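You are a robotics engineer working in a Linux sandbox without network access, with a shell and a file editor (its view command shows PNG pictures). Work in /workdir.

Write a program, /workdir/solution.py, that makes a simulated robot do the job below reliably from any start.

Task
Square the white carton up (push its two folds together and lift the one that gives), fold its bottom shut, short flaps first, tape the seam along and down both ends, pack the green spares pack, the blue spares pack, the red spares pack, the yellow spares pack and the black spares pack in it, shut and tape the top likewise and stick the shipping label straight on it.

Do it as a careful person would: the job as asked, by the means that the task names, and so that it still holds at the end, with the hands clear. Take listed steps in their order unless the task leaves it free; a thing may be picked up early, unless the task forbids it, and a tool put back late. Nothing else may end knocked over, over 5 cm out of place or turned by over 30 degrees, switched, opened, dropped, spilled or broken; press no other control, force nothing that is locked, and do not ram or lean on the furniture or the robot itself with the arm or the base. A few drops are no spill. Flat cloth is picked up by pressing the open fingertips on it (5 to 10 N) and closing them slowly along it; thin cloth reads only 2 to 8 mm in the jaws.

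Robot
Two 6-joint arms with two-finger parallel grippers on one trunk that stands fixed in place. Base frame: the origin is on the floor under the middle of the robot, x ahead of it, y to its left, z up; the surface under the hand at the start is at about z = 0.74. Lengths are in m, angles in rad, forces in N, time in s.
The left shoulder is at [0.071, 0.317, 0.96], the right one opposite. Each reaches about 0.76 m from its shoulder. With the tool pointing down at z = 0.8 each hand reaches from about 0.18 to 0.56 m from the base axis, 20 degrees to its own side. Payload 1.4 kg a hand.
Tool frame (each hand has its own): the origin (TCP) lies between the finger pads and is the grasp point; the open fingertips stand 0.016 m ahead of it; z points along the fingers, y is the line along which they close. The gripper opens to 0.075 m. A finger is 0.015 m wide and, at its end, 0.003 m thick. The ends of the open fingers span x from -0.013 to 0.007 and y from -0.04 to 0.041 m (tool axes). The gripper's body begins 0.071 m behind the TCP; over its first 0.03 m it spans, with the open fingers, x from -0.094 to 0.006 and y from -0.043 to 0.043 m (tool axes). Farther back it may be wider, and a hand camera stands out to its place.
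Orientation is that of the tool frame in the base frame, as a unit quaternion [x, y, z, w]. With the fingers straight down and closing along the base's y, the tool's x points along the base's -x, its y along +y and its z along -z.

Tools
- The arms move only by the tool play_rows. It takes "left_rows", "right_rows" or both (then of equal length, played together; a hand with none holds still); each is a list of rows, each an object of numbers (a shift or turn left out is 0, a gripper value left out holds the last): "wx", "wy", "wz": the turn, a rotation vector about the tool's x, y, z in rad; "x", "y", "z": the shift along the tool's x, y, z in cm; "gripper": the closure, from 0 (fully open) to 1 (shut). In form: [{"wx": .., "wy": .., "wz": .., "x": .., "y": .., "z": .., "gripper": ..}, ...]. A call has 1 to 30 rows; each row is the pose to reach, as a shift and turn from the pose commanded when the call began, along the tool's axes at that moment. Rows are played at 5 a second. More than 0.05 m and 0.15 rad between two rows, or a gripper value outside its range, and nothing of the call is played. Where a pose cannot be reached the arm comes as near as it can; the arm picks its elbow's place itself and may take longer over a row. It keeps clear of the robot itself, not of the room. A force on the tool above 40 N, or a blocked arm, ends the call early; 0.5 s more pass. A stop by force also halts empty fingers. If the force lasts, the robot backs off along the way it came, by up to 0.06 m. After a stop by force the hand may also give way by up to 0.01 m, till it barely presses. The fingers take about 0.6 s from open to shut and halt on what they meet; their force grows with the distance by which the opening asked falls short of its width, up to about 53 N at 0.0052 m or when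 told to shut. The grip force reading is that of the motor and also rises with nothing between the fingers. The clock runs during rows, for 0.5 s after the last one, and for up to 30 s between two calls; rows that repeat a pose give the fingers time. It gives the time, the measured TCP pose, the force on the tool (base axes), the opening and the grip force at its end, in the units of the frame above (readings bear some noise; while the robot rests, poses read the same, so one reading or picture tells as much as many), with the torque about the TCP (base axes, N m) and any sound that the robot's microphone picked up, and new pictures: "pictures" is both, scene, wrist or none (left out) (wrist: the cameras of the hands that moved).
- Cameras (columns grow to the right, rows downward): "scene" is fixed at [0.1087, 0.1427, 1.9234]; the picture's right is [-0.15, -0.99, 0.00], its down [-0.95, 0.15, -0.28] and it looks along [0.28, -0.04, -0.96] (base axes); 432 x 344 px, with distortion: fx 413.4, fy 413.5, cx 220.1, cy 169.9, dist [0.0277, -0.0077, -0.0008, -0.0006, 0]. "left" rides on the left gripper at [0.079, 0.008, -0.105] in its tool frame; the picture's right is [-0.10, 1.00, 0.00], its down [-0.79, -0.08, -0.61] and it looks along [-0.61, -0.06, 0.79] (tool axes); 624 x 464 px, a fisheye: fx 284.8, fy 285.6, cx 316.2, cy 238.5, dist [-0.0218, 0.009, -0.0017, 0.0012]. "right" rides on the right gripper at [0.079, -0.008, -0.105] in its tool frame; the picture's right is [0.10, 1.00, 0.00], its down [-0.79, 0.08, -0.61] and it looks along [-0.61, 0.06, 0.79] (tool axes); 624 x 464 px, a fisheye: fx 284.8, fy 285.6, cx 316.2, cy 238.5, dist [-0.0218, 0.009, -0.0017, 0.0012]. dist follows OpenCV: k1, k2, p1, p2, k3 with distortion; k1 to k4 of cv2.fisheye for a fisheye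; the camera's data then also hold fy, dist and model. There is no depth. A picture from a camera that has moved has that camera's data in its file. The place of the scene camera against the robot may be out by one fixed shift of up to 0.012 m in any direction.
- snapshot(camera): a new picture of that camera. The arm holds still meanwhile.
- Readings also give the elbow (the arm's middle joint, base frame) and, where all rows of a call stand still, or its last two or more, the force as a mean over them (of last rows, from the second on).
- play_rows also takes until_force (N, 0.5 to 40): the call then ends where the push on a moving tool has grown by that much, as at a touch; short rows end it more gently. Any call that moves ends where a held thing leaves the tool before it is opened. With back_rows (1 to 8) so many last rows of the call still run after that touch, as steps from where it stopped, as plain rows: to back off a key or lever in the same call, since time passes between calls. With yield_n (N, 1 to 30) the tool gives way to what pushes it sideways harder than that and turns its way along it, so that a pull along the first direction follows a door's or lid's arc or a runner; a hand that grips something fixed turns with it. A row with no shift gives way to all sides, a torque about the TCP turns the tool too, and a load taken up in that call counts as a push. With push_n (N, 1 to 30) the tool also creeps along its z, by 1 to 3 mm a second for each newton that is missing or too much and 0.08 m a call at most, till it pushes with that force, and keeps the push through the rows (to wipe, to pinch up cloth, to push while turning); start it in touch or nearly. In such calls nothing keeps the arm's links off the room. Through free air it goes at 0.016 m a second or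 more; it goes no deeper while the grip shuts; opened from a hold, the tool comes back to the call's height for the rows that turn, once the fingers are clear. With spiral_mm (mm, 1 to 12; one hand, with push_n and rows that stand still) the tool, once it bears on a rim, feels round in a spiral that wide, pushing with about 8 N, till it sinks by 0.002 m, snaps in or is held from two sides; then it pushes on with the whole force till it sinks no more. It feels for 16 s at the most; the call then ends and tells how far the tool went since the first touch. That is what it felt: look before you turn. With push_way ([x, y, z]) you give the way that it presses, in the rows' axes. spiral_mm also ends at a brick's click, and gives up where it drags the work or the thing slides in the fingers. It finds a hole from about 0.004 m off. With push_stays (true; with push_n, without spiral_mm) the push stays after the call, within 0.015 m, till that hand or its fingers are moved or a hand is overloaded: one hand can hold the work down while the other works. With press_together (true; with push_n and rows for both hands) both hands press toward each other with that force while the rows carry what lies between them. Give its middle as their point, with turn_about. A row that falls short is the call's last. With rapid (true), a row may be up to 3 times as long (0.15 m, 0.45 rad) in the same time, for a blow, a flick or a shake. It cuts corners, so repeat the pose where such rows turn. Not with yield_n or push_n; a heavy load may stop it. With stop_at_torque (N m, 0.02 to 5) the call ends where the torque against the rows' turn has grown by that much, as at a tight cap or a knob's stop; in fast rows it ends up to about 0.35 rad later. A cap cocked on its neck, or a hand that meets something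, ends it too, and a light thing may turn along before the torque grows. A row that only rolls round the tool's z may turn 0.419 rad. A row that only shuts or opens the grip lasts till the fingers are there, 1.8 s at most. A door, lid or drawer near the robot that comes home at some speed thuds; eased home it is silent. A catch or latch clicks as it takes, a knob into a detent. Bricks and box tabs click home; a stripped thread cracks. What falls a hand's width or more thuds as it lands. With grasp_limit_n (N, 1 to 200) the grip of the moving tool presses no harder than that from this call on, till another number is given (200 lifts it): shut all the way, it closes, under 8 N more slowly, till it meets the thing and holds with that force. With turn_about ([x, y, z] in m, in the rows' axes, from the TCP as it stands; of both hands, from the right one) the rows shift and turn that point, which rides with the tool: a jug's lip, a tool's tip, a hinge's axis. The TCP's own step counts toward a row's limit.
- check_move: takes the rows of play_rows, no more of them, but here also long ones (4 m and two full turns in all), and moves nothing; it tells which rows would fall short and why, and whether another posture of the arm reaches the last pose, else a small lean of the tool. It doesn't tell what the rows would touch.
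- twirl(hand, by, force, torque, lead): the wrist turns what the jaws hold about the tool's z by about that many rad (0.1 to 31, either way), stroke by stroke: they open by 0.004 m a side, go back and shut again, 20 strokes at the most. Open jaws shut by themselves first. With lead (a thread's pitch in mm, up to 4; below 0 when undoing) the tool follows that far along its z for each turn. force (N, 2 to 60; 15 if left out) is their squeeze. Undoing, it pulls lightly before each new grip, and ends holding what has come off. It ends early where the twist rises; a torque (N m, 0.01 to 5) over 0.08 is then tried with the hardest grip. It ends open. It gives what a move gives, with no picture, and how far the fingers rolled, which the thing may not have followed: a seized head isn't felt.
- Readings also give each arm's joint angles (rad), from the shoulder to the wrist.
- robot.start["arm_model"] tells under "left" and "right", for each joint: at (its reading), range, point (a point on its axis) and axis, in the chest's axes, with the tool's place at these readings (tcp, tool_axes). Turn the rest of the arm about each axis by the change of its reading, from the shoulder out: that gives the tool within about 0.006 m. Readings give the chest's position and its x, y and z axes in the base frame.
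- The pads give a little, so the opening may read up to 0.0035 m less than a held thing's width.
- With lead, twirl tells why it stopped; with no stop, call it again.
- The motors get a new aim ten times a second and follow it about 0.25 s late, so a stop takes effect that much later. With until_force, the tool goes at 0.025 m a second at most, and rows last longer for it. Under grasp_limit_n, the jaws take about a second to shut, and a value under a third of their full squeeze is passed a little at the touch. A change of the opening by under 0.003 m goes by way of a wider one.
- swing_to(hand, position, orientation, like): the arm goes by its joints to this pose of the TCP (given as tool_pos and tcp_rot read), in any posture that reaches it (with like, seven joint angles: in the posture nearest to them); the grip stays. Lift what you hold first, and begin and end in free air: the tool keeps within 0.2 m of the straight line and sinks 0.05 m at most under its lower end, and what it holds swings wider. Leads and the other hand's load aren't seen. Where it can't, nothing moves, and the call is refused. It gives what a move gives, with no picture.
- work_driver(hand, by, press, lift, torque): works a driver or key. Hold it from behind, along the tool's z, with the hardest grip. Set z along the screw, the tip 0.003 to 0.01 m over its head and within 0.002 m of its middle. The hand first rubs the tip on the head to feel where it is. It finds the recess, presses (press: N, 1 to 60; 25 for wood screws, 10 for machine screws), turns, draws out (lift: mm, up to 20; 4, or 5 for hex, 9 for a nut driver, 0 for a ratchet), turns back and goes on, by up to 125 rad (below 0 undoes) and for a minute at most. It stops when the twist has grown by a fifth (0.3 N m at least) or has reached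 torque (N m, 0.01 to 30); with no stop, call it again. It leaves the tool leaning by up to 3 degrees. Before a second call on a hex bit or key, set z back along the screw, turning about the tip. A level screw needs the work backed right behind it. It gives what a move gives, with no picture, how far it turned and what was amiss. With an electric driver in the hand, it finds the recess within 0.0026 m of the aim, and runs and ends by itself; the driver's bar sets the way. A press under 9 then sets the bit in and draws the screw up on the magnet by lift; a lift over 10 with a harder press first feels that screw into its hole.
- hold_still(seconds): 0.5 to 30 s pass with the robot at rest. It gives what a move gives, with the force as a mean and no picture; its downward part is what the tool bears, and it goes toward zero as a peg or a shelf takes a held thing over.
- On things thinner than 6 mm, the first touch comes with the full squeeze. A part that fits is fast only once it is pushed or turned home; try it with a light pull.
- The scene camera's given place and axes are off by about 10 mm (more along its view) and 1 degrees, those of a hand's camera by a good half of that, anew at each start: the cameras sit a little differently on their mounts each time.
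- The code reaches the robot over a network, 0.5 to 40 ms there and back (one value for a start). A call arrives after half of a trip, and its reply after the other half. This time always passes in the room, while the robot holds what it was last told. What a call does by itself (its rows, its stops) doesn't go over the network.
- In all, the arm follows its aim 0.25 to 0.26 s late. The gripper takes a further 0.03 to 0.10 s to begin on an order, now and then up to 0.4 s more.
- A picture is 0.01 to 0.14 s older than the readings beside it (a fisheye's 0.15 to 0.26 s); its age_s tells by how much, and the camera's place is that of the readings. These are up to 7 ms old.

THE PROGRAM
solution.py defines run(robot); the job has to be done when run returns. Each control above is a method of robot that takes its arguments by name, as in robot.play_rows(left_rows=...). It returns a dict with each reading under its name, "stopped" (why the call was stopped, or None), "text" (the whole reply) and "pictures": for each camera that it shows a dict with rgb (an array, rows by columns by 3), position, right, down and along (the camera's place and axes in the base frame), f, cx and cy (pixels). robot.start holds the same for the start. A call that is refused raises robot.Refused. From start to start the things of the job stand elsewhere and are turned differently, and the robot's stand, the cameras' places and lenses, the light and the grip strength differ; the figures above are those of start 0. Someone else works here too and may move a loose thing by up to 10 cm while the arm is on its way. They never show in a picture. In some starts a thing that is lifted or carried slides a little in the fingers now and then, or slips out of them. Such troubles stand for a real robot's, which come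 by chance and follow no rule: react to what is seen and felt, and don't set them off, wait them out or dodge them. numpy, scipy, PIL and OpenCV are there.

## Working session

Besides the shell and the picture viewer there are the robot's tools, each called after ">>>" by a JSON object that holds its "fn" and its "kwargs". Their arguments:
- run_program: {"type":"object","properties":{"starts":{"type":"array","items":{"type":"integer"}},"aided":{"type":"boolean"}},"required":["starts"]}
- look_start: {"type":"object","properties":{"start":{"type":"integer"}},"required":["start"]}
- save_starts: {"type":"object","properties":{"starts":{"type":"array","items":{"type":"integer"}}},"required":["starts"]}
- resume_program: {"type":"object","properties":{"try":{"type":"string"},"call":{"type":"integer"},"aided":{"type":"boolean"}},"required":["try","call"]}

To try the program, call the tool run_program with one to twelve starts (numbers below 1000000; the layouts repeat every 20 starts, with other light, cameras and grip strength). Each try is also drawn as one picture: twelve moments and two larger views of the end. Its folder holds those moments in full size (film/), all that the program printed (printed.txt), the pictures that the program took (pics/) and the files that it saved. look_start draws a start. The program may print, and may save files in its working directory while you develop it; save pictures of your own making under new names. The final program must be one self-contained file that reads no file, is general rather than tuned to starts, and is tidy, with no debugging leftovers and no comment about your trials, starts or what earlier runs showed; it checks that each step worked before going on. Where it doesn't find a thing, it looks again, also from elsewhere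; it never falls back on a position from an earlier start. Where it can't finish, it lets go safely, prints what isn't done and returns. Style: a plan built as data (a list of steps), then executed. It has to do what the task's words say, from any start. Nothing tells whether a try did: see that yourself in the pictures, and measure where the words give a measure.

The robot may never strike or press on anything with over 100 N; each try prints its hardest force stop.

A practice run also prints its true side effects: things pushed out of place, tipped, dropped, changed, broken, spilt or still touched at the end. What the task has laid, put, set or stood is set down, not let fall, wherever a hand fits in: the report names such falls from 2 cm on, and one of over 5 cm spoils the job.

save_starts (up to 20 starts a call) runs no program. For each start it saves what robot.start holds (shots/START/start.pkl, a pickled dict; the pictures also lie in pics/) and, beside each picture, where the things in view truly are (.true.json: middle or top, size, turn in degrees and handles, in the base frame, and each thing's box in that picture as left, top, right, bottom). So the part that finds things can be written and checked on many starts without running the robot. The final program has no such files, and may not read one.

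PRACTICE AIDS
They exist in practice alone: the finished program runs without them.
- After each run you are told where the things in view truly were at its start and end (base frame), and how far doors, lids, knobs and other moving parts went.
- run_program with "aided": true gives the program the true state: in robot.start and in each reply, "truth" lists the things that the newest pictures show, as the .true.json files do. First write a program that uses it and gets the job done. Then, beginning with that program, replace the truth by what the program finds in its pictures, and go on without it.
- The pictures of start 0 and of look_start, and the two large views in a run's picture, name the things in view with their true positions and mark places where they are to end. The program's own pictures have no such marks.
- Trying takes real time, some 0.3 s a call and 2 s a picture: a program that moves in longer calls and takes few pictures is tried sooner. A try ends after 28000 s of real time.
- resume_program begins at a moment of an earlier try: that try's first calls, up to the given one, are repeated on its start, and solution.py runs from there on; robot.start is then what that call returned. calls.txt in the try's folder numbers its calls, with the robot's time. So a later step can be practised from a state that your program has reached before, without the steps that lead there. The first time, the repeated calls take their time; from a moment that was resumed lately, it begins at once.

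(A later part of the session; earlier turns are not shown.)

```bash
cd /workdir; cat src/a_base.py src/b_body.py src/b_rig.py
```

```text
import re
from contextlib import suppress
from copy import deepcopy
from itertools import chain, product

import numpy as np
import cv2
from scipy.spatial.transform import Rotation as Rot

X, Y, UP = np.eye(3)
TABLE = 0.74
SIDE = {"left": 1.0, "right": -1.0}
UPPER, FORE, FORE_BEND, WRIST, HAND, CRANK = 0.264, 0.2522, 0.2401, 0.074, 0.1663, 0.044
Q_LOW = np.array([-2.5, -1.53, 0.27, -1.53, -1.53, -2.05])
Q_HIGH = np.array([2.5, 2.05, 3.05, 1.53, 1.53, 2.05])
rad = np.radians


def unit(v):
    v = np.asarray(v, float)
    return v / np.linalg.norm(v)


def rx(a):
    c, s = np.cos(a), np.sin(a)
    return np.array([[1, 0, 0], [0, c, -s], [0, s, c]])


def ry(a):
    c, s = np.cos(a), np.sin(a)
    return np.array([[c, 0, s], [0, 1, 0], [-s, 0, c]])


def rz(a):
    c, s = np.cos(a), np.sin(a)
    return np.array([[c, -s, 0], [s, c, 0], [0, 0, 1]])


def turned(v):
    return cv2.Rodrigues(np.asarray(v, float))[0]


def rotvec(R):
    return Rot.from_matrix(R).as_rotvec()


def wrap(a, period=2 * np.pi):
    return (a + period / 2) % period - period / 2


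def axes(z, x=None, y=None):
    """Tool axes from the way the fingers point and a rough x or y."""
    z = unit(z)
    if x is None:
        x = np.cross(y, z)
    x = unit(np.asarray(x, float) - z * np.dot(x, z))
    return np.c_[x, np.cross(z, x), z]


def arm_base(hand):
    return np.array([0.06, 0.3 * SIDE[hand], 0.96])


def arm_points(hand, q):
    """Shoulder, elbow, two wrist points and TCP, and the tool's axes."""
    turn = rz(q[0])
    shoulder = arm_base(hand) + turn[:, 0] * 0.02
    elbow = shoulder + turn @ ry(q[1])[:, 2] * UPPER
    wrist = elbow + turn @ ry(q[1] + q[2] - FORE_BEND)[:, 2] * FORE
    R = turn @ ry(q[1] + q[2] + q[3])
    knuckle = wrist + R[:, 2] * WRIST
    R = R @ rx(q[4]) @ rz(q[5])
    return np.array([shoulder, elbow, wrist, knuckle, knuckle + R @ [CRANK, 0, HAND]]), R


def joints_for(hand, p, R):
    """Joint angles for a tool pose, and a measure of the reach to spare (below 0: too far)."""
    w = p - R @ [CRANK, 0, HAND] - arm_base(hand)
    yaw = np.arctan2(w[1], w[0])
    M = rz(-yaw) @ R
    pitch = np.arctan2(M[0, 2], M[2, 2]) % (2 * np.pi)
    if pitch > 1.75 * np.pi:
        pitch -= 2 * np.pi
    lean = -np.arcsin(np.clip(M[1, 2], -1, 1))
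    roll = np.arctan2(M[1, 0], M[1, 1])
    r = np.hypot(w[0], w[1]) - 0.02 - WRIST * np.sin(pitch)
    h = w[2] - WRIST * np.cos(pitch)
    c = (r * r + h * h - UPPER ** 2 - FORE ** 2) / (2 * UPPER * FORE)
    bend = np.arccos(np.clip(c, -1, 1))
    lift = np.arctan2(r, h) - np.arctan2(FORE * np.sin(bend), UPPER + FORE * np.cos(bend))
    q = np.array([yaw, lift, bend + FORE_BEND, pitch - lift - bend - FORE_BEND, lean, roll])
    return q, 1.5 * (1 - c)


def joint_torques(hand, q, point, force):
    """What a force at a point of the tool (tool axes) amounts to at the joints."""
    P, R = arm_points(hand, q)
    across = rz(q[0])[:, 1]
    lines = [UP, across, across, across, R @ rz(-q[5])[:, 0], R[:, 2]]
    moments = np.cross(P[4] + R @ point - [arm_base(hand), P[0], P[1], P[2], P[3], P[3]], force)
    return np.einsum("ij,ij->i", lines, moments)


DOWN = axes(-UP, [-1, 0, 0])
TIP = np.array([0.0, 0.0, 0.016])
from a_base import *

FINGER = np.array([[0.002, 0.0015, 0.013, 0.003], [-0.005, 0.0015, 0.013, 0.003], [-0.018, 0.002, -0.003, 0.003],
                   [0.003, 0.004, -0.02, 0.004], [-0.033, 0.003, -0.02, 0.004], [0, 0.01, -0.04, 0.006],
                   [-0.055, 0.006, -0.042, 0.006], [0, 0.018, -0.062, 0.008], [-0.045, 0.018, -0.062, 0.008],
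                   [-0.089, 0.012, -0.058, 0.008]])
PALM = np.array([[x, y, -0.082, 0.011] for x in (-0.084, -0.004) for y in (-0.033, 0, 0.033)]
                + [[-CRANK, 0, -0.095, 0.03], [-CRANK, 0, -0.125, 0.03], [-CRANK, 0, -HAND, 0.035],
                   [0.01, 0, -0.128, 0.007], [0.045, 0, -0.128, 0.007], [0.087, 0, -0.12, 0.018]])


class Frame:
    """A place and axes in the base frame."""

    def __init__(self, p, R=np.eye(3)):
        self.p, self.R = np.array(p, float), R
        self.yaw = np.arctan2(R[1, 0], R[0, 0])

    def __call__(self, points):
        return np.asarray(points, float) @ self.R.T + self.p

    def local(self, points):
        return (np.asarray(points, float) - self.p) @ self.R

    def then(self, p=(0, 0, 0), R=np.eye(3)):
        return Frame(self(p), self.R @ R)

    def toward(self, other, share):
        return Frame(self.p + share * (other.p - self.p), self.R @ turned(share * rotvec(self.R.T @ other.R)))

    def box(self, size, middle=(0, 0, 0), R=np.eye(3)):
        return np.c_[self.R @ R, self(middle), np.asarray(size) / 2]

    def balls(self, balls):
        return np.c_[self(balls[:, :3]), balls[:, 3]]

    def inverse(self):
        return Frame(-self.p @ self.R, self.R.T)


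def standing(x, y, yaw, z=TABLE):
    return Frame([x, y, z], rz(yaw))


def hand_balls(width):
    """Balls (middle and radius, tool axes) that outline a hand opened this wide."""
    finger = FINGER + [0, width / 2, 0, 0]
    return np.r_[finger, finger * [1, -1, 1, 1], PALM]


def arm_balls(hand, q, tool):
    """Balls that outline an arm, followed by those that ride with its tool."""
    (shoulder, elbow, wrist, knuckle, tcp), R = arm_points(hand, q)
    swivel = rz(q[0])
    ridge = elbow - swivel @ ry(q[1] + q[2])[:, 0] * 0.06
    housing = Frame(knuckle, swivel @ ry(q[1] + q[2] + q[3]))([[-0.064, 0, -0.032], [-0.066, 0, -0.002]])
    middles = [shoulder + (elbow - shoulder) * k for k in (0, 0.25, 0.5, 0.75, 1)]
    middles += [ridge + (wrist - ridge) * k for k in (0.2, 0.4, 0.6, 0.8, 1)] + list(housing)
    radii = [0.055, 0.038, 0.038, 0.038, 0.052, 0.043, 0.041, 0.041, 0.041, 0.041, 0.03, 0.031]
    return np.r_[np.c_[middles, radii], Frame(tcp, R).balls(tool)]


def box_gaps(balls, boxes):
    """The distance of each ball from the nearest box."""
    boxes = np.asarray(boxes)
    d = np.abs((balls[None, :, :3] - boxes[:, None, :, 3]) @ boxes[:, :, :3]) - boxes[:, None, :, 4]
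    return (np.linalg.norm(np.maximum(d, 0), axis=2) + np.minimum(d.max(2), 0)).min(0) - balls[:, 3]


def ball_gaps(balls, others):
    """The distance of each ball from the nearest of the others."""
    return (np.linalg.norm(balls[:, None, :3] - others[:, :3], axis=2) - others[:, 3]).min(1) - balls[:, 3]


BASE = Frame([0, 0, 0])
TRUNK = [BASE.box([0.28, 0.88, 0.03], [0, 0, 0.885]), BASE.box([0.09, 0.09, 1.5], [-0.05, 0, 0.75]), BASE.box([0.2, 0.28, 0.16], [-0.04, 0, 1.45])]
from a_base import *

STIFFNESS = np.array([250.0, 250.0, 250.0, 12.0, 12.0, 10.0])
STICTION = rad([0.08, 0.2, 0.2, 0.45, 0.55, 0.45])
NOTHING = np.zeros((0, 4))
JAWS = 0.075


def opening(closure):
    return JAWS * (1 - closure)


def closure_for(width):
    return float(np.clip(1 - width / JAWS, 0, 1))


class Trouble(Exception):
    """A step did not come out as it should."""


class Goal:
    """A tool pose, given by where a point of the tool is to be, with the push it gives there and the closure."""

    def __init__(self, spot, R, point=(0, 0, 0), push=(0, 0, 0), grip=None):
        self.spot, self.R, self.grip = np.array(spot, float), R, grip
        self.point, self.push = np.array(point, float), np.array(push, float)
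        self.p = self.spot - R @ self.point

    def but(self, shift=(0, 0, 0), **changes):
        return Goal(**{"spot": self.spot + shift, "R": self.R, "point": self.point, "push": self.push, **changes})

    def toward(self, other, share):
        mix = lambda a, b: a + share * (b - a)
        return Goal(mix(self.p + self.R @ other.point, other.spot), self.R @ turned(share * rotvec(self.R.T @ other.R)),
                    other.point, mix(self.push, other.push), other.grip)


class Arm:
    """One arm: how its readings are off, what it carries and what it was last told."""

    def __init__(self, hand, reply):
        self.hand, self.side = hand, SIDE[hand]
        self.errors = np.zeros(15)
        self.load, self.burden = None, NOTHING
        self.drag = np.zeros(6)
        self.read(reply)
        self.told = None
        self.aim = self.q
        self.goal = Goal(*self.pose())
        camera, (p, R) = reply["pictures"][hand], self.reading
        self.eye = R.T @ (camera["position"] - p), R.T @ axes(camera["along"], camera["right"])

    def read(self, reply):
        self.reading = np.array(reply[self.hand + "_tool_pos"]), Rot.from_quat(reply[self.hand + "_tcp_rot"]).as_matrix()
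        self.q = joints_for(self.hand, *self.reading)[0]
        self.width = reply[self.hand + "_gripper_width"]

    def pose(self, q=None, errors=None):
        """Where the tool truly is at these motor angles."""
        errors = self.errors if errors is None else errors
        P, R = arm_points(self.hand, (self.q if q is None else q) + errors[:6])
        return P[4] + errors[6:9], R

    def camera(self, q, errors=None):
        errors = self.errors if errors is None else errors
        p, R = self.pose(q, errors)
        return p + R @ (self.eye[0] + errors[9:12]), R @ self.eye[1] @ turned(errors[12:])

    def where(self, point=TIP):
        p, R = self.pose()
        return p + R @ point

    def motors(self, goal):
        """Motor angles for a goal, and their least margin to a limit."""
        q, spare = joints_for(self.hand, goal.p - self.errors[6:9], goal.R)
        q = q - self.errors[:6]
        return q, min(np.min(q - Q_LOW), np.min(Q_HIGH - q), spare)

    def margin(self, goal):
        return self.motors(goal)[1]

    def order(self, goal):
        """The pose to ask for, so that the soft joints come to rest at the goal."""
        q, margin = self.motors(goal)
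        if margin < -0.06:
            raise Trouble(f"the {self.hand} hand does not reach {goal.spot.round(3)}")
        torque = joint_torques(self.hand, q + self.errors[:6], goal.point, goal.push)
        if self.load:
            torque = torque + joint_torques(self.hand, q + self.errors[:6], self.load[1], UP * self.load[0])
        self.drag = np.clip(self.drag + 3 * (q - self.aim), -STICTION, STICTION)
        self.aim = q
        P, R = arm_points(self.hand, np.clip(q + torque / STIFFNESS + self.drag, Q_LOW - 0.01, Q_HIGH + 0.01))
        return P[4], R


def subdivided(start, steps):
    """These steps (a pose for each arm), with more in between where one is too long for a row."""
    rows = []
    for before, now in zip([start] + steps, steps):
        n = int(1 + max(max(np.linalg.norm(now[arm].p - before[arm].p) / 0.049, np.linalg.norm(rotvec(before[arm].R.T @ now[arm].R)) / 0.147) for arm in now))
        rows += [{arm: before[arm].toward(now[arm], (i + 1) / n) for arm in now} for i in range(n)]
    return rows


class Rig:
    """Both arms, moved by goals in the base frame."""

    def __init__(self, robot):
        self.robot, self.last, self.settled = robot, robot.start, True
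        self.left, self.right = self.arms = [Arm(hand, robot.start) for hand in SIDE]

    def other(self, arm):
        return self.right if arm is self.left else self.left

    def note(self, reply):
        self.last, self.settled = reply, False
        for arm in self.arms:
            arm.read(reply)

    def regain(self, arm, *poses):
        """Rows start from the pose last commanded: where that is not known, command one of these outright, or else the present one."""
        arm.told = arm.reading
        for p, R in (*poses, (arm.reading[0] + UP * 0.002, arm.reading[1])):
            with suppress(self.robot.Refused):
                self.note(self.robot.swing_to(hand=arm.hand, position=p.tolist(), orientation=Rot.from_matrix(R).as_quat().tolist()))
                self.check_stop()
                arm.told = p, R
                return

    def check_stop(self):
        if self.last["stopped"]:
            for arm in self.arms:
                arm.told, arm.aim, arm.goal = None, arm.q, Goal(*arm.pose())
            raise Trouble("the move was stopped: " + self.last["stopped"])

    def between(self, arm, a, b, share, by_joints):
        goal = a.toward(b, share)
        if by_joints and share < 1:
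            qa, qb = arm.motors(a)[0], arm.motors(b)[0]
            p, R = arm.pose(qa + share * (qb - qa))
            goal = Goal(p + R @ goal.point, R, goal.point, goal.push, goal.grip)
        return goal

    def move(self, goals, speed=0.15, spin=0.65, by_joints=False, rest=0, **options):
        """Take each arm through its goals, all arms in step."""
        goals = {arm: [arm.goal] + (g if isinstance(g, list) else [g]) for arm, g in goals.items()}
        paths = {arm: [] for arm in goals}
        for k in range(1, max(map(len, goals.values()))):
            legs = {arm: (g[min(k - 1, len(g) - 1)], g[min(k, len(g) - 1)]) for arm, g in goals.items()}
            seconds = 0.2
            for arm, leg in legs.items():
                probe = [self.between(arm, *leg, share, by_joints) for share in np.linspace(0, 1, 7 if by_joints else 2)]
                for a, b in zip(probe, probe[1:]):
                    seconds = max(seconds, (len(probe) - 1) * max(np.linalg.norm(b.p - a.p) / speed, np.linalg.norm(rotvec(a.R.T @ b.R)) / spin))
            n = int(np.ceil(5 * seconds - 1e-6))
            for arm, leg in legs.items():
                paths[arm] += [self.between(arm, *leg, (i + 1) / n, by_joints) for i in range(n)]
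        self.play({arm: path + path[-1:] * rest for arm, path in paths.items()}, **options)

    def play(self, paths, **options):
        """Play goals as rows. Card that merely slides out from between the fingers does not end the move."""
        for arm in paths:
            if arm.told is None:
                self.regain(arm)
        steps = [{arm: Goal(*arm.order(goal), grip=goal.grip) for arm, goal in zip(paths, goals)} for goals in zip(*paths.values())]
        steps = subdivided({arm: Goal(*arm.told) for arm in paths}, steps)
        while steps:
            rows = {arm.hand + "_rows": [] for arm in paths}
            count = 0
            for step in steps[:30]:
                turns = {arm: rotvec(arm.told[1].T @ step[arm].R) for arm in paths}
                if max(map(np.linalg.norm, turns.values())) > 2.6:
                    break
                count += 1
                for arm, goal in step.items():
                    values = [*(100 * arm.told[1].T @ (goal.p - arm.told[0])), *turns[arm]] + [goal.grip] * (goal.grip is not None)
                    rows[arm.hand + "_rows"].append(dict(zip(("x", "y", "z", "wx", "wy", "wz", "gripper"), map(float, values))))
            self.note(self.robot.play_rows(**rows, **options))
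            slip = re.search(r"row (\d+) \((\w+) hand\): the held thing left", self.last["stopped"] or "")
            if slip and not getattr(self, slip[2]).load:
                count, astray = max(int(slip[1]), 1), [arm for arm in self.arms if arm.told]
            else:
                self.check_stop()
                astray = [arm for arm in paths if f"{arm.hand} hand out of reach" in self.last["text"]]
            for arm, goal in steps[count - 1].items():
                arm.told = goal.p, goal.R
            for arm in astray:
                self.regain(arm, arm.told)
            steps = subdivided({arm: Goal(*arm.told) for arm in paths}, steps[count:])
        for arm, path in paths.items():
            arm.goal = path[-1].but()

    def wait(self, seconds):
        self.note(self.robot.hold_still(seconds=seconds))
        self.settled = True

    def settle(self):
        if not self.settled:
            self.wait(0.5)

    def grip(self, closure, *arms, **options):
        self.play({arm: [arm.goal.but(grip=closure)] for arm in arms}, **options)
```

```bash
cd /workdir; cat src/c_cam.py src/d_see.py src/e_world.py
```

```text
from a_base import *


class Camera:
    """A fisheye picture with its lens and its place in the base frame."""

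    def __init__(self, picture, p, R):
        self.rgb, self.p, self.R = np.ascontiguousarray(picture["rgb"]), p, R
        self.f = np.array([picture["f"], picture.get("fy", picture["f"])])
        self.c = np.array([picture["cx"], picture["cy"]])
        self.k = np.r_[1, picture.get("dist", [])][::-1]

    def pixels(self, points):
        v = (np.asarray(points, float) - self.p) @ self.R
        r = np.hypot(v[..., 0], v[..., 1]) + 1e-12
        angle = np.arctan2(r, v[..., 2])
        return v[..., :2] * (angle * np.polyval(self.k, np.minimum(angle, 1.5) ** 2) / r)[..., None] * self.f + self.c

    def rays(self, pixels):
        """Unit rays through pixels, in the camera's axes."""
        n = (pixels - self.c) / self.f
        angle = r = np.linalg.norm(n, axis=1) + 1e-12
        for _ in range(6):
            angle = r / np.polyval(self.k, np.minimum(angle, 1.5) ** 2)
        return np.c_[n * (np.sin(angle) / r)[:, None], np.cos(angle)]

    def sample(self, points, image):
        uv = self.pixels(points).astype(np.float32)
        return cv2.remap(image, uv[..., 0], uv[..., 1], cv2.INTER_LINEAR)
from c_cam import *
from e_world import *

CELL = 0.003
GREENNESS, WARMTH = np.float32([-0.6, 1, -0.4]), np.float32([1, 0, -1])
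CARD_TINT = np.float32([0.37, 0.25, 0.33])
HUES = {"red": (0, 24), "tape": (32, 16), "yellow": (49, 16), "green": (135, 40), "blue": (212, 30)}


def near(value, width):
    return np.clip(2 - 2 * np.abs(value) / width, 0, 1)


def ramp(value, zero, one):
    return np.clip((value - zero) / (one - zero), 0, 1)


def log_colours(rgb, blur):
    return np.log(cv2.GaussianBlur(rgb.astype(np.float32), (0, 0), blur) + 2)


def table_colour(camera):
    """The colour that the bare table has in this camera: the commonest pale green at table height."""
    seen = camera.sample(grid(np.arange(0.2, 0.7, 0.005), np.arange(-0.45, 0.6, 0.005), TABLE), log_colours(camera.rgb, 1.5)).reshape(-1, 3)
    seen = seen[(seen[:, 1] > np.log(60)) & (np.abs(seen @ WARMTH + 0.07) < 0.25)]
    counts, bins = np.histogram(seen @ GREENNESS, np.arange(0.08, 0.22, 0.005))
    like = np.abs(seen @ GREENNESS - bins[np.argmax(np.convolve(counts, np.ones(5), "same"))]) < 0.02
    return np.median(seen[like], 0)


class View(Camera):
    """A hand's picture with maps (0 to 255) of what looks like bare table, white card and so on, and of what is not hidden."""

    def __init__(self, arm, picture, table):
        super().__init__(picture, *arm.camera(arm.q))
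        self.arm, self.q = arm, arm.q
        self.log = log_colours(self.rgb, 0.7) - table
        tint = cv2.GaussianBlur(self.log, (0, 0), 0.8)
        green, warm, light = tint @ GREENNESS, tint @ WARMTH, tint[..., 1]
        hue, depth, value = cv2.split(cv2.cvtColor(np.exp(self.log - CARD_TINT), cv2.COLOR_RGB2HSV))
        maps = {look: near(wrap(hue - middle, 360), width) * ramp(depth, 0.27, 0.42) * ramp(value, 0.1, 0.18) for look, (middle, width) in HUES.items()}
        maps["table"] = ramp(green, -0.06, -0.02) * ramp(green, 0.105, 0.06) * near(warm, 0.2) * near(light + 0.2, 0.9)
        maps["wall"] = ramp(green, -0.02, -0.055) * ramp(green, -0.2, -0.16) * near(warm, 0.5) * ramp(light, -0.85, -0.6)
        maps["card"] = near(green + 0.115, 0.085) * near(warm - 0.03, 0.25) * ramp(light, -0.5, -0.3)
        maps["black"] = ramp(value, 0.5, 0.35) * ramp(depth, 0.5, 0.35) * (1 - maps["table"])
        maps["pale"] = ramp(value, 0.5, 0.7) * ramp(depth, 0.4, 0.25) * (1 - maps["table"])
        self.maps = {look: np.uint8(255 * share) for look, share in maps.items()}
        self.maps.update({"not " + look: 255 - self.maps[look] for look in ("table", "card", "red")})
        self.clear = cv2.erode(np.uint8(self.rgb.max(2) > 7), np.ones((3, 3)))

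    def cover(self, *bodies):
        """A mask of the pixels that convex bodies, given by their corners, cover."""
        mask = np.zeros_like(self.clear)
        for corners in bodies:
            points = np.linspace(corners[:, None], corners, 9).reshape(-1, 3)
            sight = (points - self.p) @ self.R
            points = points[sight[:, 2] > 0.1 * np.linalg.norm(sight, axis=1)]
            if len(points) > 2:
                cv2.fillConvexPoly(mask, cv2.convexHull(self.pixels(points).astype(np.int32)), 1)
        return mask

    def hide(self, *bodies):
        self.clear &= ~self.cover(*bodies)

    def hide_balls(self, balls):
        for ball, distance in zip(balls, np.linalg.norm(balls[:, :3] - self.p, axis=1)):
            if (ball[:3] - self.p) @ self.R[:, 2] > 0.1 * distance:
                cv2.circle(self.clear, self.pixels(ball[:3]).astype(int).tolist(), int(self.f[0] * (ball[3] + 0.012) / distance), 0, -1)

    def shows(self, look, points):
        """How much each point of a grid looks like this (0 to 1), or nan where it is hidden."""
        return np.where(self.sample(points, self.clear), self.sample(points, self.maps[look]) / 255, np.nan)

    def silhouette(self, corners):
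        """The pairs of corners that bound a convex body in this picture."""
        d = corners - self.p
        d /= np.linalg.norm(d, axis=1)[:, None]
        d = d @ axes(d.sum(0), self.R[:, 0] + self.R[:, 1] * 0.01)
        hull = cv2.convexHull((1000 * d[:, :2] / np.maximum(d[:, 2:], 0.02)).astype(np.float32), returnPoints=False)[:, 0]
        return np.c_[hull, np.roll(hull, -1)]

    def within(self, corners):
        """A mask of the pixels inside a convex body's silhouette, which the lens bends."""
        ends = corners[self.silhouette(corners)]
        rim = self.pixels(np.linspace(ends[:, 0], ends[:, 1], 12, axis=1).reshape(-1, 3))
        return cv2.fillPoly(np.zeros_like(self.clear), [rim.astype(np.int32)], 1) & self.cover(corners)

    def edges(self, frame, outline, reach):
        """Where the picture shows an outline: the edges' ends (in the frame's axes) and the rays to them (camera axes)."""
        corners, inside, outside = outline
        ends = corners[self.silhouette(frame(corners))]
        counts = np.round(np.linalg.norm(ends[:, 1] - ends[:, 0], axis=1) / 0.008).astype(int)
        share = np.concatenate([(np.arange(n) + 1) / (n + 1) for n in counts])[:, None]
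        ends = np.repeat(ends, counts, axis=0)
        a, b = frame(ends[:, 0]), frame(ends[:, 1])
        uv = self.pixels(a + share * (b - a))
        along = self.pixels(a + (share + 1e-3) * (b - a)) - uv
        normal = along[:, ::-1] * [1, -1] / np.linalg.norm(along, axis=1)[:, None]
        steps = np.arange(-reach, reach + 1.0)

        def across(image, offset):
            at = (uv[:, None] + normal[:, None] * (steps + offset)[:, None]).astype(np.float32)
            return cv2.remap(image, at[..., 0], at[..., 1], cv2.INTER_LINEAR).astype(float)

        inner, outer = (np.array([sum(across(self.maps[look], side * k) for k in (2.5, 3.5, 5)) / 765 for look in (inside, outside)]) for side in (-1, 1))
        contrast = (inner[0] - outer[0] + outer[1] - inner[1]) / 2
        slope = np.linalg.norm(across(self.log, 0.7) - across(self.log, -0.7), axis=2)
        worth = (np.minimum(inner[0], outer[1]) > 0.45) * (contrast - 0.25) * np.sqrt(slope) * (1 - 0.3 * (steps / reach) ** 2) * across(self.clear, 0)
        row, best = np.arange(len(uv)), np.argmax(worth[:, 1:-1], 1) + 1
        low, top, high = (slope[row, best + k] for k in (-1, 0, 1))
        found = (worth[row, best] > 0) & (top > 0.03)
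        shift = steps[best] + np.clip(0.5 * (high - low) / np.maximum(2 * top - low - high, 1e-6), -1, 1)
        return ends[found], self.rays(uv + normal * shift[:, None])[found]


def search(views, pattern, low, high, yaws):
    """How well (0 to 1) the views show a pattern at the best place in an area, and that place."""
    pad = int(max(np.linalg.norm(points, axis=1).max() for *_, points in pattern) / CELL) + 2
    xs, ys = (a + CELL * np.arange(-pad, (b - a) / CELL + pad) for a, b in zip(low, high))
    layers = {}
    for height in {height for _, height, _ in pattern}:
        cells, looks = grid(xs, ys, TABLE + height), {look for look, level, _ in pattern if level == height}
        sums, weight = dict.fromkeys(looks, 0.003), 0.01
        for view in views:
            sight, uv = cells - view.p, view.pixels(cells).astype(np.float32)
            worth = cv2.remap(view.clear, uv, None, cv2.INTER_NEAREST) * np.minimum(0.285 * sight[..., 2] / np.sum(sight ** 2, -1), 1) ** 2
            sums = {look: sums[look] + worth / 255 * cv2.remap(view.maps[look], uv, None, cv2.INTER_LINEAR) for look in looks}
            weight = weight + worth
        layers.update({(look, height): np.float32(sums[look] / weight) for look in looks})
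    best = -1, None
    for yaw in yaws:
        match = 1
        for look, height, points in pattern:
            kernel = np.zeros((2 * pad + 1,) * 2, np.float32)
            np.add.at(kernel, tuple(np.round(points @ rz(yaw).T / CELL + pad).astype(int).T[:2]), 1 / len(points))
            match = match * np.maximum(cv2.matchTemplate(layers[look, height], kernel, cv2.TM_CCORR), 0) ** (1 / len(pattern))
        i, j = np.unravel_index(np.argmax(match), match.shape)
        if match[i, j] > best[0]:
            best = match[i, j], standing(xs[i + pad], ys[j + pad], yaw)
    return best


def fit(views, things, reaches, extra=np.zeros(0), place_cameras=lambda extra: []):
    """Shift and turn things on the table, and with them any unknowns of the cameras, till their outlines match the views.

    place_cameras applies those unknowns and gives how unlikely they are. The result is, for each thing, how many points
    of its outline match.
    """
    start = np.array([[*thing.frame.p[:2], thing.frame.yaw] for thing in things])
    levels = np.array([thing.frame.p[2] for thing in things])
    values = np.r_[start.ravel(), extra]
    for reach in reaches:
        found = [(i, k, *view.edges(thing.frame, outline, reach)) for i, view in enumerate(views) for k, thing in enumerate(things) for outline in thing.outlines]
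        of_view, of_thing = (np.concatenate([np.full(len(item[3]), item[n]) for item in found]) for n in (0, 1))
        ends, rays = (np.concatenate([item[n] for item in found]) for n in (2, 3))

        def misses(values):
            x, y, yaw = values[:start.size].reshape(-1, 3)[of_thing].T[..., None]
            c, s = np.cos(yaw), np.sin(yaw)
            sight = np.stack([x + c * ends[..., 0] - s * ends[..., 1], y + s * ends[..., 0] + c * ends[..., 1], levels[of_thing, None] + ends[..., 2]], -1)
            sight -= np.array([view.p for view in views])[of_view, None]
            normal = np.cross(sight[:, 0], sight[:, 1])
            return 290 * np.einsum("ni,nij,nj->n", normal, np.array([view.R for view in views])[of_view], rays) / np.linalg.norm(normal, axis=1)

        def residuals(values, weights):
            doubts = place_cameras(values[start.size:])
            return np.r_[weights * misses(values), doubts, ((values[:start.size].reshape(-1, 3) - start) / [0.03, 0.03, 0.3]).ravel()]

        for _ in range(4):
            weights = 0.5 / np.hypot(reach / 6, misses(values))
            r = residuals(values, weights)
            J = np.array([residuals(values + step, weights) - r for step in 1e-6 * np.eye(len(values))]).T / 1e-6
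            values = values - np.linalg.solve(J.T @ J, J.T @ r)
            place_cameras(values[start.size:])
        for thing, place, level in zip(things, values[:start.size].reshape(-1, 3), levels):
            thing.frame = standing(*place, level)
    return np.bincount(of_thing, np.abs(misses(values)) < 2, len(things))
from b_body import *

HALF_WIDTH, HALF_LENGTH, HALF_DEPTH, FLAP, SKIN = 0.087, 0.122, 0.0505, 0.085, 0.002
HALF_TUBE = HALF_DEPTH + FLAP
SHORT_HINGE = -0.0035
LEFT_FOLD, RIGHT_FOLD = 0.1178, -0.286
PACKS = {"green": (0.09, 0.052, 0.04), "blue": (0.085, 0.05, 0.032), "red": (0.075, 0.045, 0.026),
         "yellow": (0.062, 0.04, 0.03), "black": (0.06, 0.036, 0.024)}
LABEL = (0.114, 0.076, 0.0)
FEEDER_TOP = 0.075
ROLL, ROLLER = np.array([0.13, 0.027, 0.029]), np.array([0.232, -0.03, 0.029])
TABLE_SIZE = np.array([0.7, 1.2])


def block(size, middle=(0, 0, 0)):
    """The eight corners of a box."""
    return (np.indices((2, 2, 2)).reshape(3, -1).T - 0.5) * size + middle


def resting(size, x=0.0, y=0.0):
    return block(size, (x, y, size[2] / 2))


def corners_of(box, margin=0.0):
    return Frame(box[:, 3], box[:, :3])(block(2 * (box[:, 4] + margin)))


def drum(middle, radius, heights, count=20):
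    return np.array([middle + rz(a) @ [radius, 0, z] for a in np.arange(count) * 2 * np.pi / count for z in heights])


def grid(xs, ys, z=0.0):
    return np.stack(np.broadcast_arrays(np.asarray(xs)[:, None], ys, z), -1)


def patch(half_x, half_y, x=0.0, y=0.0, rim=1.0):
    """Points that fill a rectangle, or a band this wide along the inside of its rim."""
    points = grid(*(np.linspace(-half, half, 1 + int(half / 0.001)) for half in (half_x, half_y))).reshape(-1, 3)
    return points[(np.abs(points[:, :2]) > [half_x - rim, half_y - rim]).any(1)] + [x, y, 0]


def ring(inner, outer, middle):
    points = patch(outer, outer)
    return points[np.abs(2 * np.linalg.norm(points, axis=1) - inner - outer) <= outer - inner] + middle * [1, 1, 0]


class Thing:
    """Something that stands on the table.

    solids are the corners of the boxes that it fills; outlines are (corners, look inside, look outside) of convex parts
    whose edges show in pictures; pattern is (look, height, points) for what shows from above, at one of its yaws (degrees).
    A thing that gets carried has a width in the jaws, and a weight that acts at its middle.
    """

    def __init__(self, solids, outlines=(), pattern=(), yaws=(), width=0.0, weight=0.0, frame=None):
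        self.solids, self.outlines, self.pattern, self.yaws = solids, outlines, pattern, yaws
        self.width, self.weight, self.frame = width, weight, frame

    @property
    def centre(self):
        return np.vstack(self.solids).mean(0)

    def boxes(self):
        return [self.frame.box(np.ptp(part, axis=0), (part.max(0) + part.min(0)) / 2) for part in self.solids]

    def balls(self):
        """Balls, in its own axes, that outline it."""
        balls = []
        for part in self.solids:
            radius = np.clip(np.ptp(part, axis=0).min() / 2, 0.002, 0.016)
            steps = [np.linspace(a + radius, b - radius, 1 + int((b - a) / 0.033)) for a, b in zip(part.min(0), part.max(0))]
            balls += [[*middle, radius] for middle in product(*steps)]
        return np.array(balls)

    def moved(self, frame):
        return Thing(self.solids, self.outlines, frame=frame)


def make_pack(colour):
    length, width, height = PACKS[colour]
    shape = resting(PACKS[colour])
    return Thing([shape], [(shape, "not table", "table")],
                 [(colour, height, patch(length / 2, width / 2, rim=0.005)), ("pale", height, patch(length / 2 - 0.008, width / 2 - 0.008)),
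                  ("table", height / 2, patch(length / 2 + 0.025, width / 2 + 0.025, rim=0.012))], range(0, 180, 8), width, 0.7)


def make_gun():
    """The tape gun lying on its side, x along the handle from the handle's middle."""
    handle = block((0.124, 0.023, 0.032), (0, 0, ROLL[2]))
    roll = [block(size, ROLL) for size in ((0.106, 0.06, 0.056), (0.06, 0.106, 0.056))]
    return Thing([handle, *roll, block((0.07, 0.036, 0.056), ROLLER + [-0.021, 0.004, 0])],
                 [(handle, "red", "not red"), (drum(ROLL, 0.053, (-0.024, 0.024)), "tape", "table")],
                 [("red", 0.045, patch(0.055, 0.008)), ("tape", 0.054, ring(0.039, 0.05, ROLL)), ("red", 0.055, ring(0, 0.033, ROLL))],
                 range(0, 360, 8), 0.023, 3.8)


def make_feeder():
    """The label feeder, x along the offered label from that label's middle and away from its free end."""
    label = block(LABEL, (0, 0, FEEDER_TOP))
    return Thing([resting((0.118, 0.12, FEEDER_TOP), 0.027), label], [(label, "card", "not card")],
                 [("pale", FEEDER_TOP, patch(0.055, 0.036, rim=0.006)), ("black", FEEDER_TOP, patch(0.008, 0.05, 0.07)),
                  ("black", FEEDER_TOP, np.r_[patch(0.04, 0.006, 0.02, 0.048), patch(0.04, 0.006, 0.02, -0.048)]),
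                  ("pale", FEEDER_TOP, patch(0.008, 0.034, -0.046))], range(-72, 73, 6))


def make_sheet():
    """The instruction sheet that leans back on its stand, from the middle of its foot."""
    steps = [resting((0.2 - 0.025 * k, 0.43, 0.045 * (k + 1)), 0.1 + 0.0125 * k) for k in range(6)]
    face = np.array([[0.15 * k, y, 0.003 + 0.255 * k] for y in (-0.21, 0.21) for k in (0, 1)])
    return Thing(steps, [(face, "card", "table")],
                 [("card", 0, patch(0.008, 0.2, 0.012)), ("table", 0, patch(0.008, 0.2, -0.012))]
                 + [("table", 0, patch(0.01, 0.02, 0, y)) for y in (-0.24, 0.24)], range(-21, 22, 3))


def make_table():
    """The table from its near right corner, with the wall that may stand at its right end."""
    return Thing([block((2.0, 0.2, 2.0), (0.3, -0.1, 0))], [],
                 [("table", 0, patch(0.012, 0.4, 0.014, 0.4)), ("not table", 0, patch(0.012, 0.4, -0.014, 0.4)),
                  ("table", 0, patch(0.25, 0.012, 0.25, 0.014)), ("not table", 0, patch(0.25, 0.012, 0.25, -0.014))], range(-4, 5, 2))


UNSEEN = Thing([resting((1.0, 2.0, 0.08), 0.6), resting((0.5, 2.0, 0.3), 0.8), block((2.0, 0.2, 2.0), (0.5, -0.57, 0))], frame=standing(0, 0, 0))
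FLAP_WAYS = {"far": X, "near": -X, "left": Y, "right": -Y}
FLAT_SECTION = [(LEFT_FOLD, 0), (LEFT_FOLD, 0.0078), (-0.05, 0.0137), (RIGHT_FOLD, 0.0137), (RIGHT_FOLD, 0.006), (-0.12, 0)]
SECTION = [(a * (HALF_WIDTH + notch), b * (HALF_LENGTH - notch)) for a, b, notch in product((1, -1), (1, -1), (SKIN, -SKIN))]


class Carton(Thing):
    """The carton; its frame lies on the table under its body's middle, y along its long side.

    Its stance is flat, tube (lying, both ends open), on flaps (bottom up), on side (bottom shut) or upright; slant is
    the angle between its walls; flaps holds the angles, in degrees, of the flaps that are uppermost.
    """

    def __init__(self, frame, stance="flat", slant=90, shut=0):
        self.frame, self.stance, self.slant = frame, stance, 2 if stance == "flat" else slant
        self.flaps = dict.fromkeys(FLAP_WAYS, shut) if stance in ("on flaps", "upright") else {}
        self.hollow = False

    def but(self, **changes):
        other = deepcopy(self)
        vars(other).update(changes)
        return other

    @property
    def solids(self):
        if self.stance == "flat":
            return [np.array([[x, y, z] for x in (-HALF_TUBE, HALF_TUBE) for y, z in FLAT_SECTION])]
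        if self.stance in ("tube", "on side"):
            ends = -HALF_TUBE, HALF_TUBE if self.stance == "tube" else HALF_DEPTH + SKIN
            wall = rx(rad(90 - self.slant))[:, 2]
            return [np.array([[x, y, 0] + wall * (z + HALF_WIDTH + SKIN) for x in ends for z, y in SECTION])]
        return [np.array([self.skew[:, 0] * x + [0, y, z] for x, y in SECTION for z in (0, self.top.p[2] - TABLE + SKIN)])]

    @property
    def skew(self):
        """How the end walls of the standing carton are turned out of square."""
        return rz(rad(self.slant - 90))

    @property
    def outlines(self):
        looks = ("card", "not card") if self.stance == "flat" else ("wall", "table")
        return [(np.vstack(self.solids + [self.frame.local(flap) for flap in self.raised()]), *looks)]

    @property
    def middle(self):
        return self.frame.then(UP * {"on flaps": HALF_TUBE + 0.0005, "upright": HALF_DEPTH + SKIN}.get(self.stance, HALF_WIDTH + SKIN))

    @property
    def top(self):
        """A frame between the hinges of the upper long flaps."""
        return self.middle.then(UP * HALF_DEPTH)

    def flap_boxes(self):
        boxes = []
        for name, angle in self.flaps.items():
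            way = FLAP_WAYS[name]
            out, half = (HALF_WIDTH, HALF_LENGTH) if way[0] else (HALF_LENGTH, HALF_WIDTH)
            place, facing = (self.skew @ way * out, way) if way[0] else (way * out + UP * SHORT_HINGE, self.skew @ way)
            hinge = self.top.then(place, axes(UP, facing) @ ry(-rad(angle)))
            boxes.append(hinge.box((2 * SKIN, 2 * half - 0.01, FLAP), UP * FLAP / 2))
        return boxes

    def raised(self):
        """The corners of the flaps that stand straight up."""
        return [corners_of(box) for box, angle in zip(self.flap_boxes(), self.flaps.values()) if angle == 0]

    def boxes(self):
        if not self.hollow:
            return super().boxes() + self.flap_boxes()
        height = self.top.p[2] - TABLE + FLAP
        return [self.frame.box(np.where(way, 0.02, [0.2, 0.27, height]), way * [HALF_WIDTH + 0.008, HALF_LENGTH + 0.008, 0] + UP * height / 2)
                for way in FLAP_WAYS.values()]


FLAT_MIDDLE = (LEFT_FOLD + RIGHT_FOLD) / 2
FLAT_PATTERN = [("card", 0.01, patch(0.133, 0.2, rim=0.04)), ("not card", 0.0, patch(0.16, 0.227, rim=0.022))]
```

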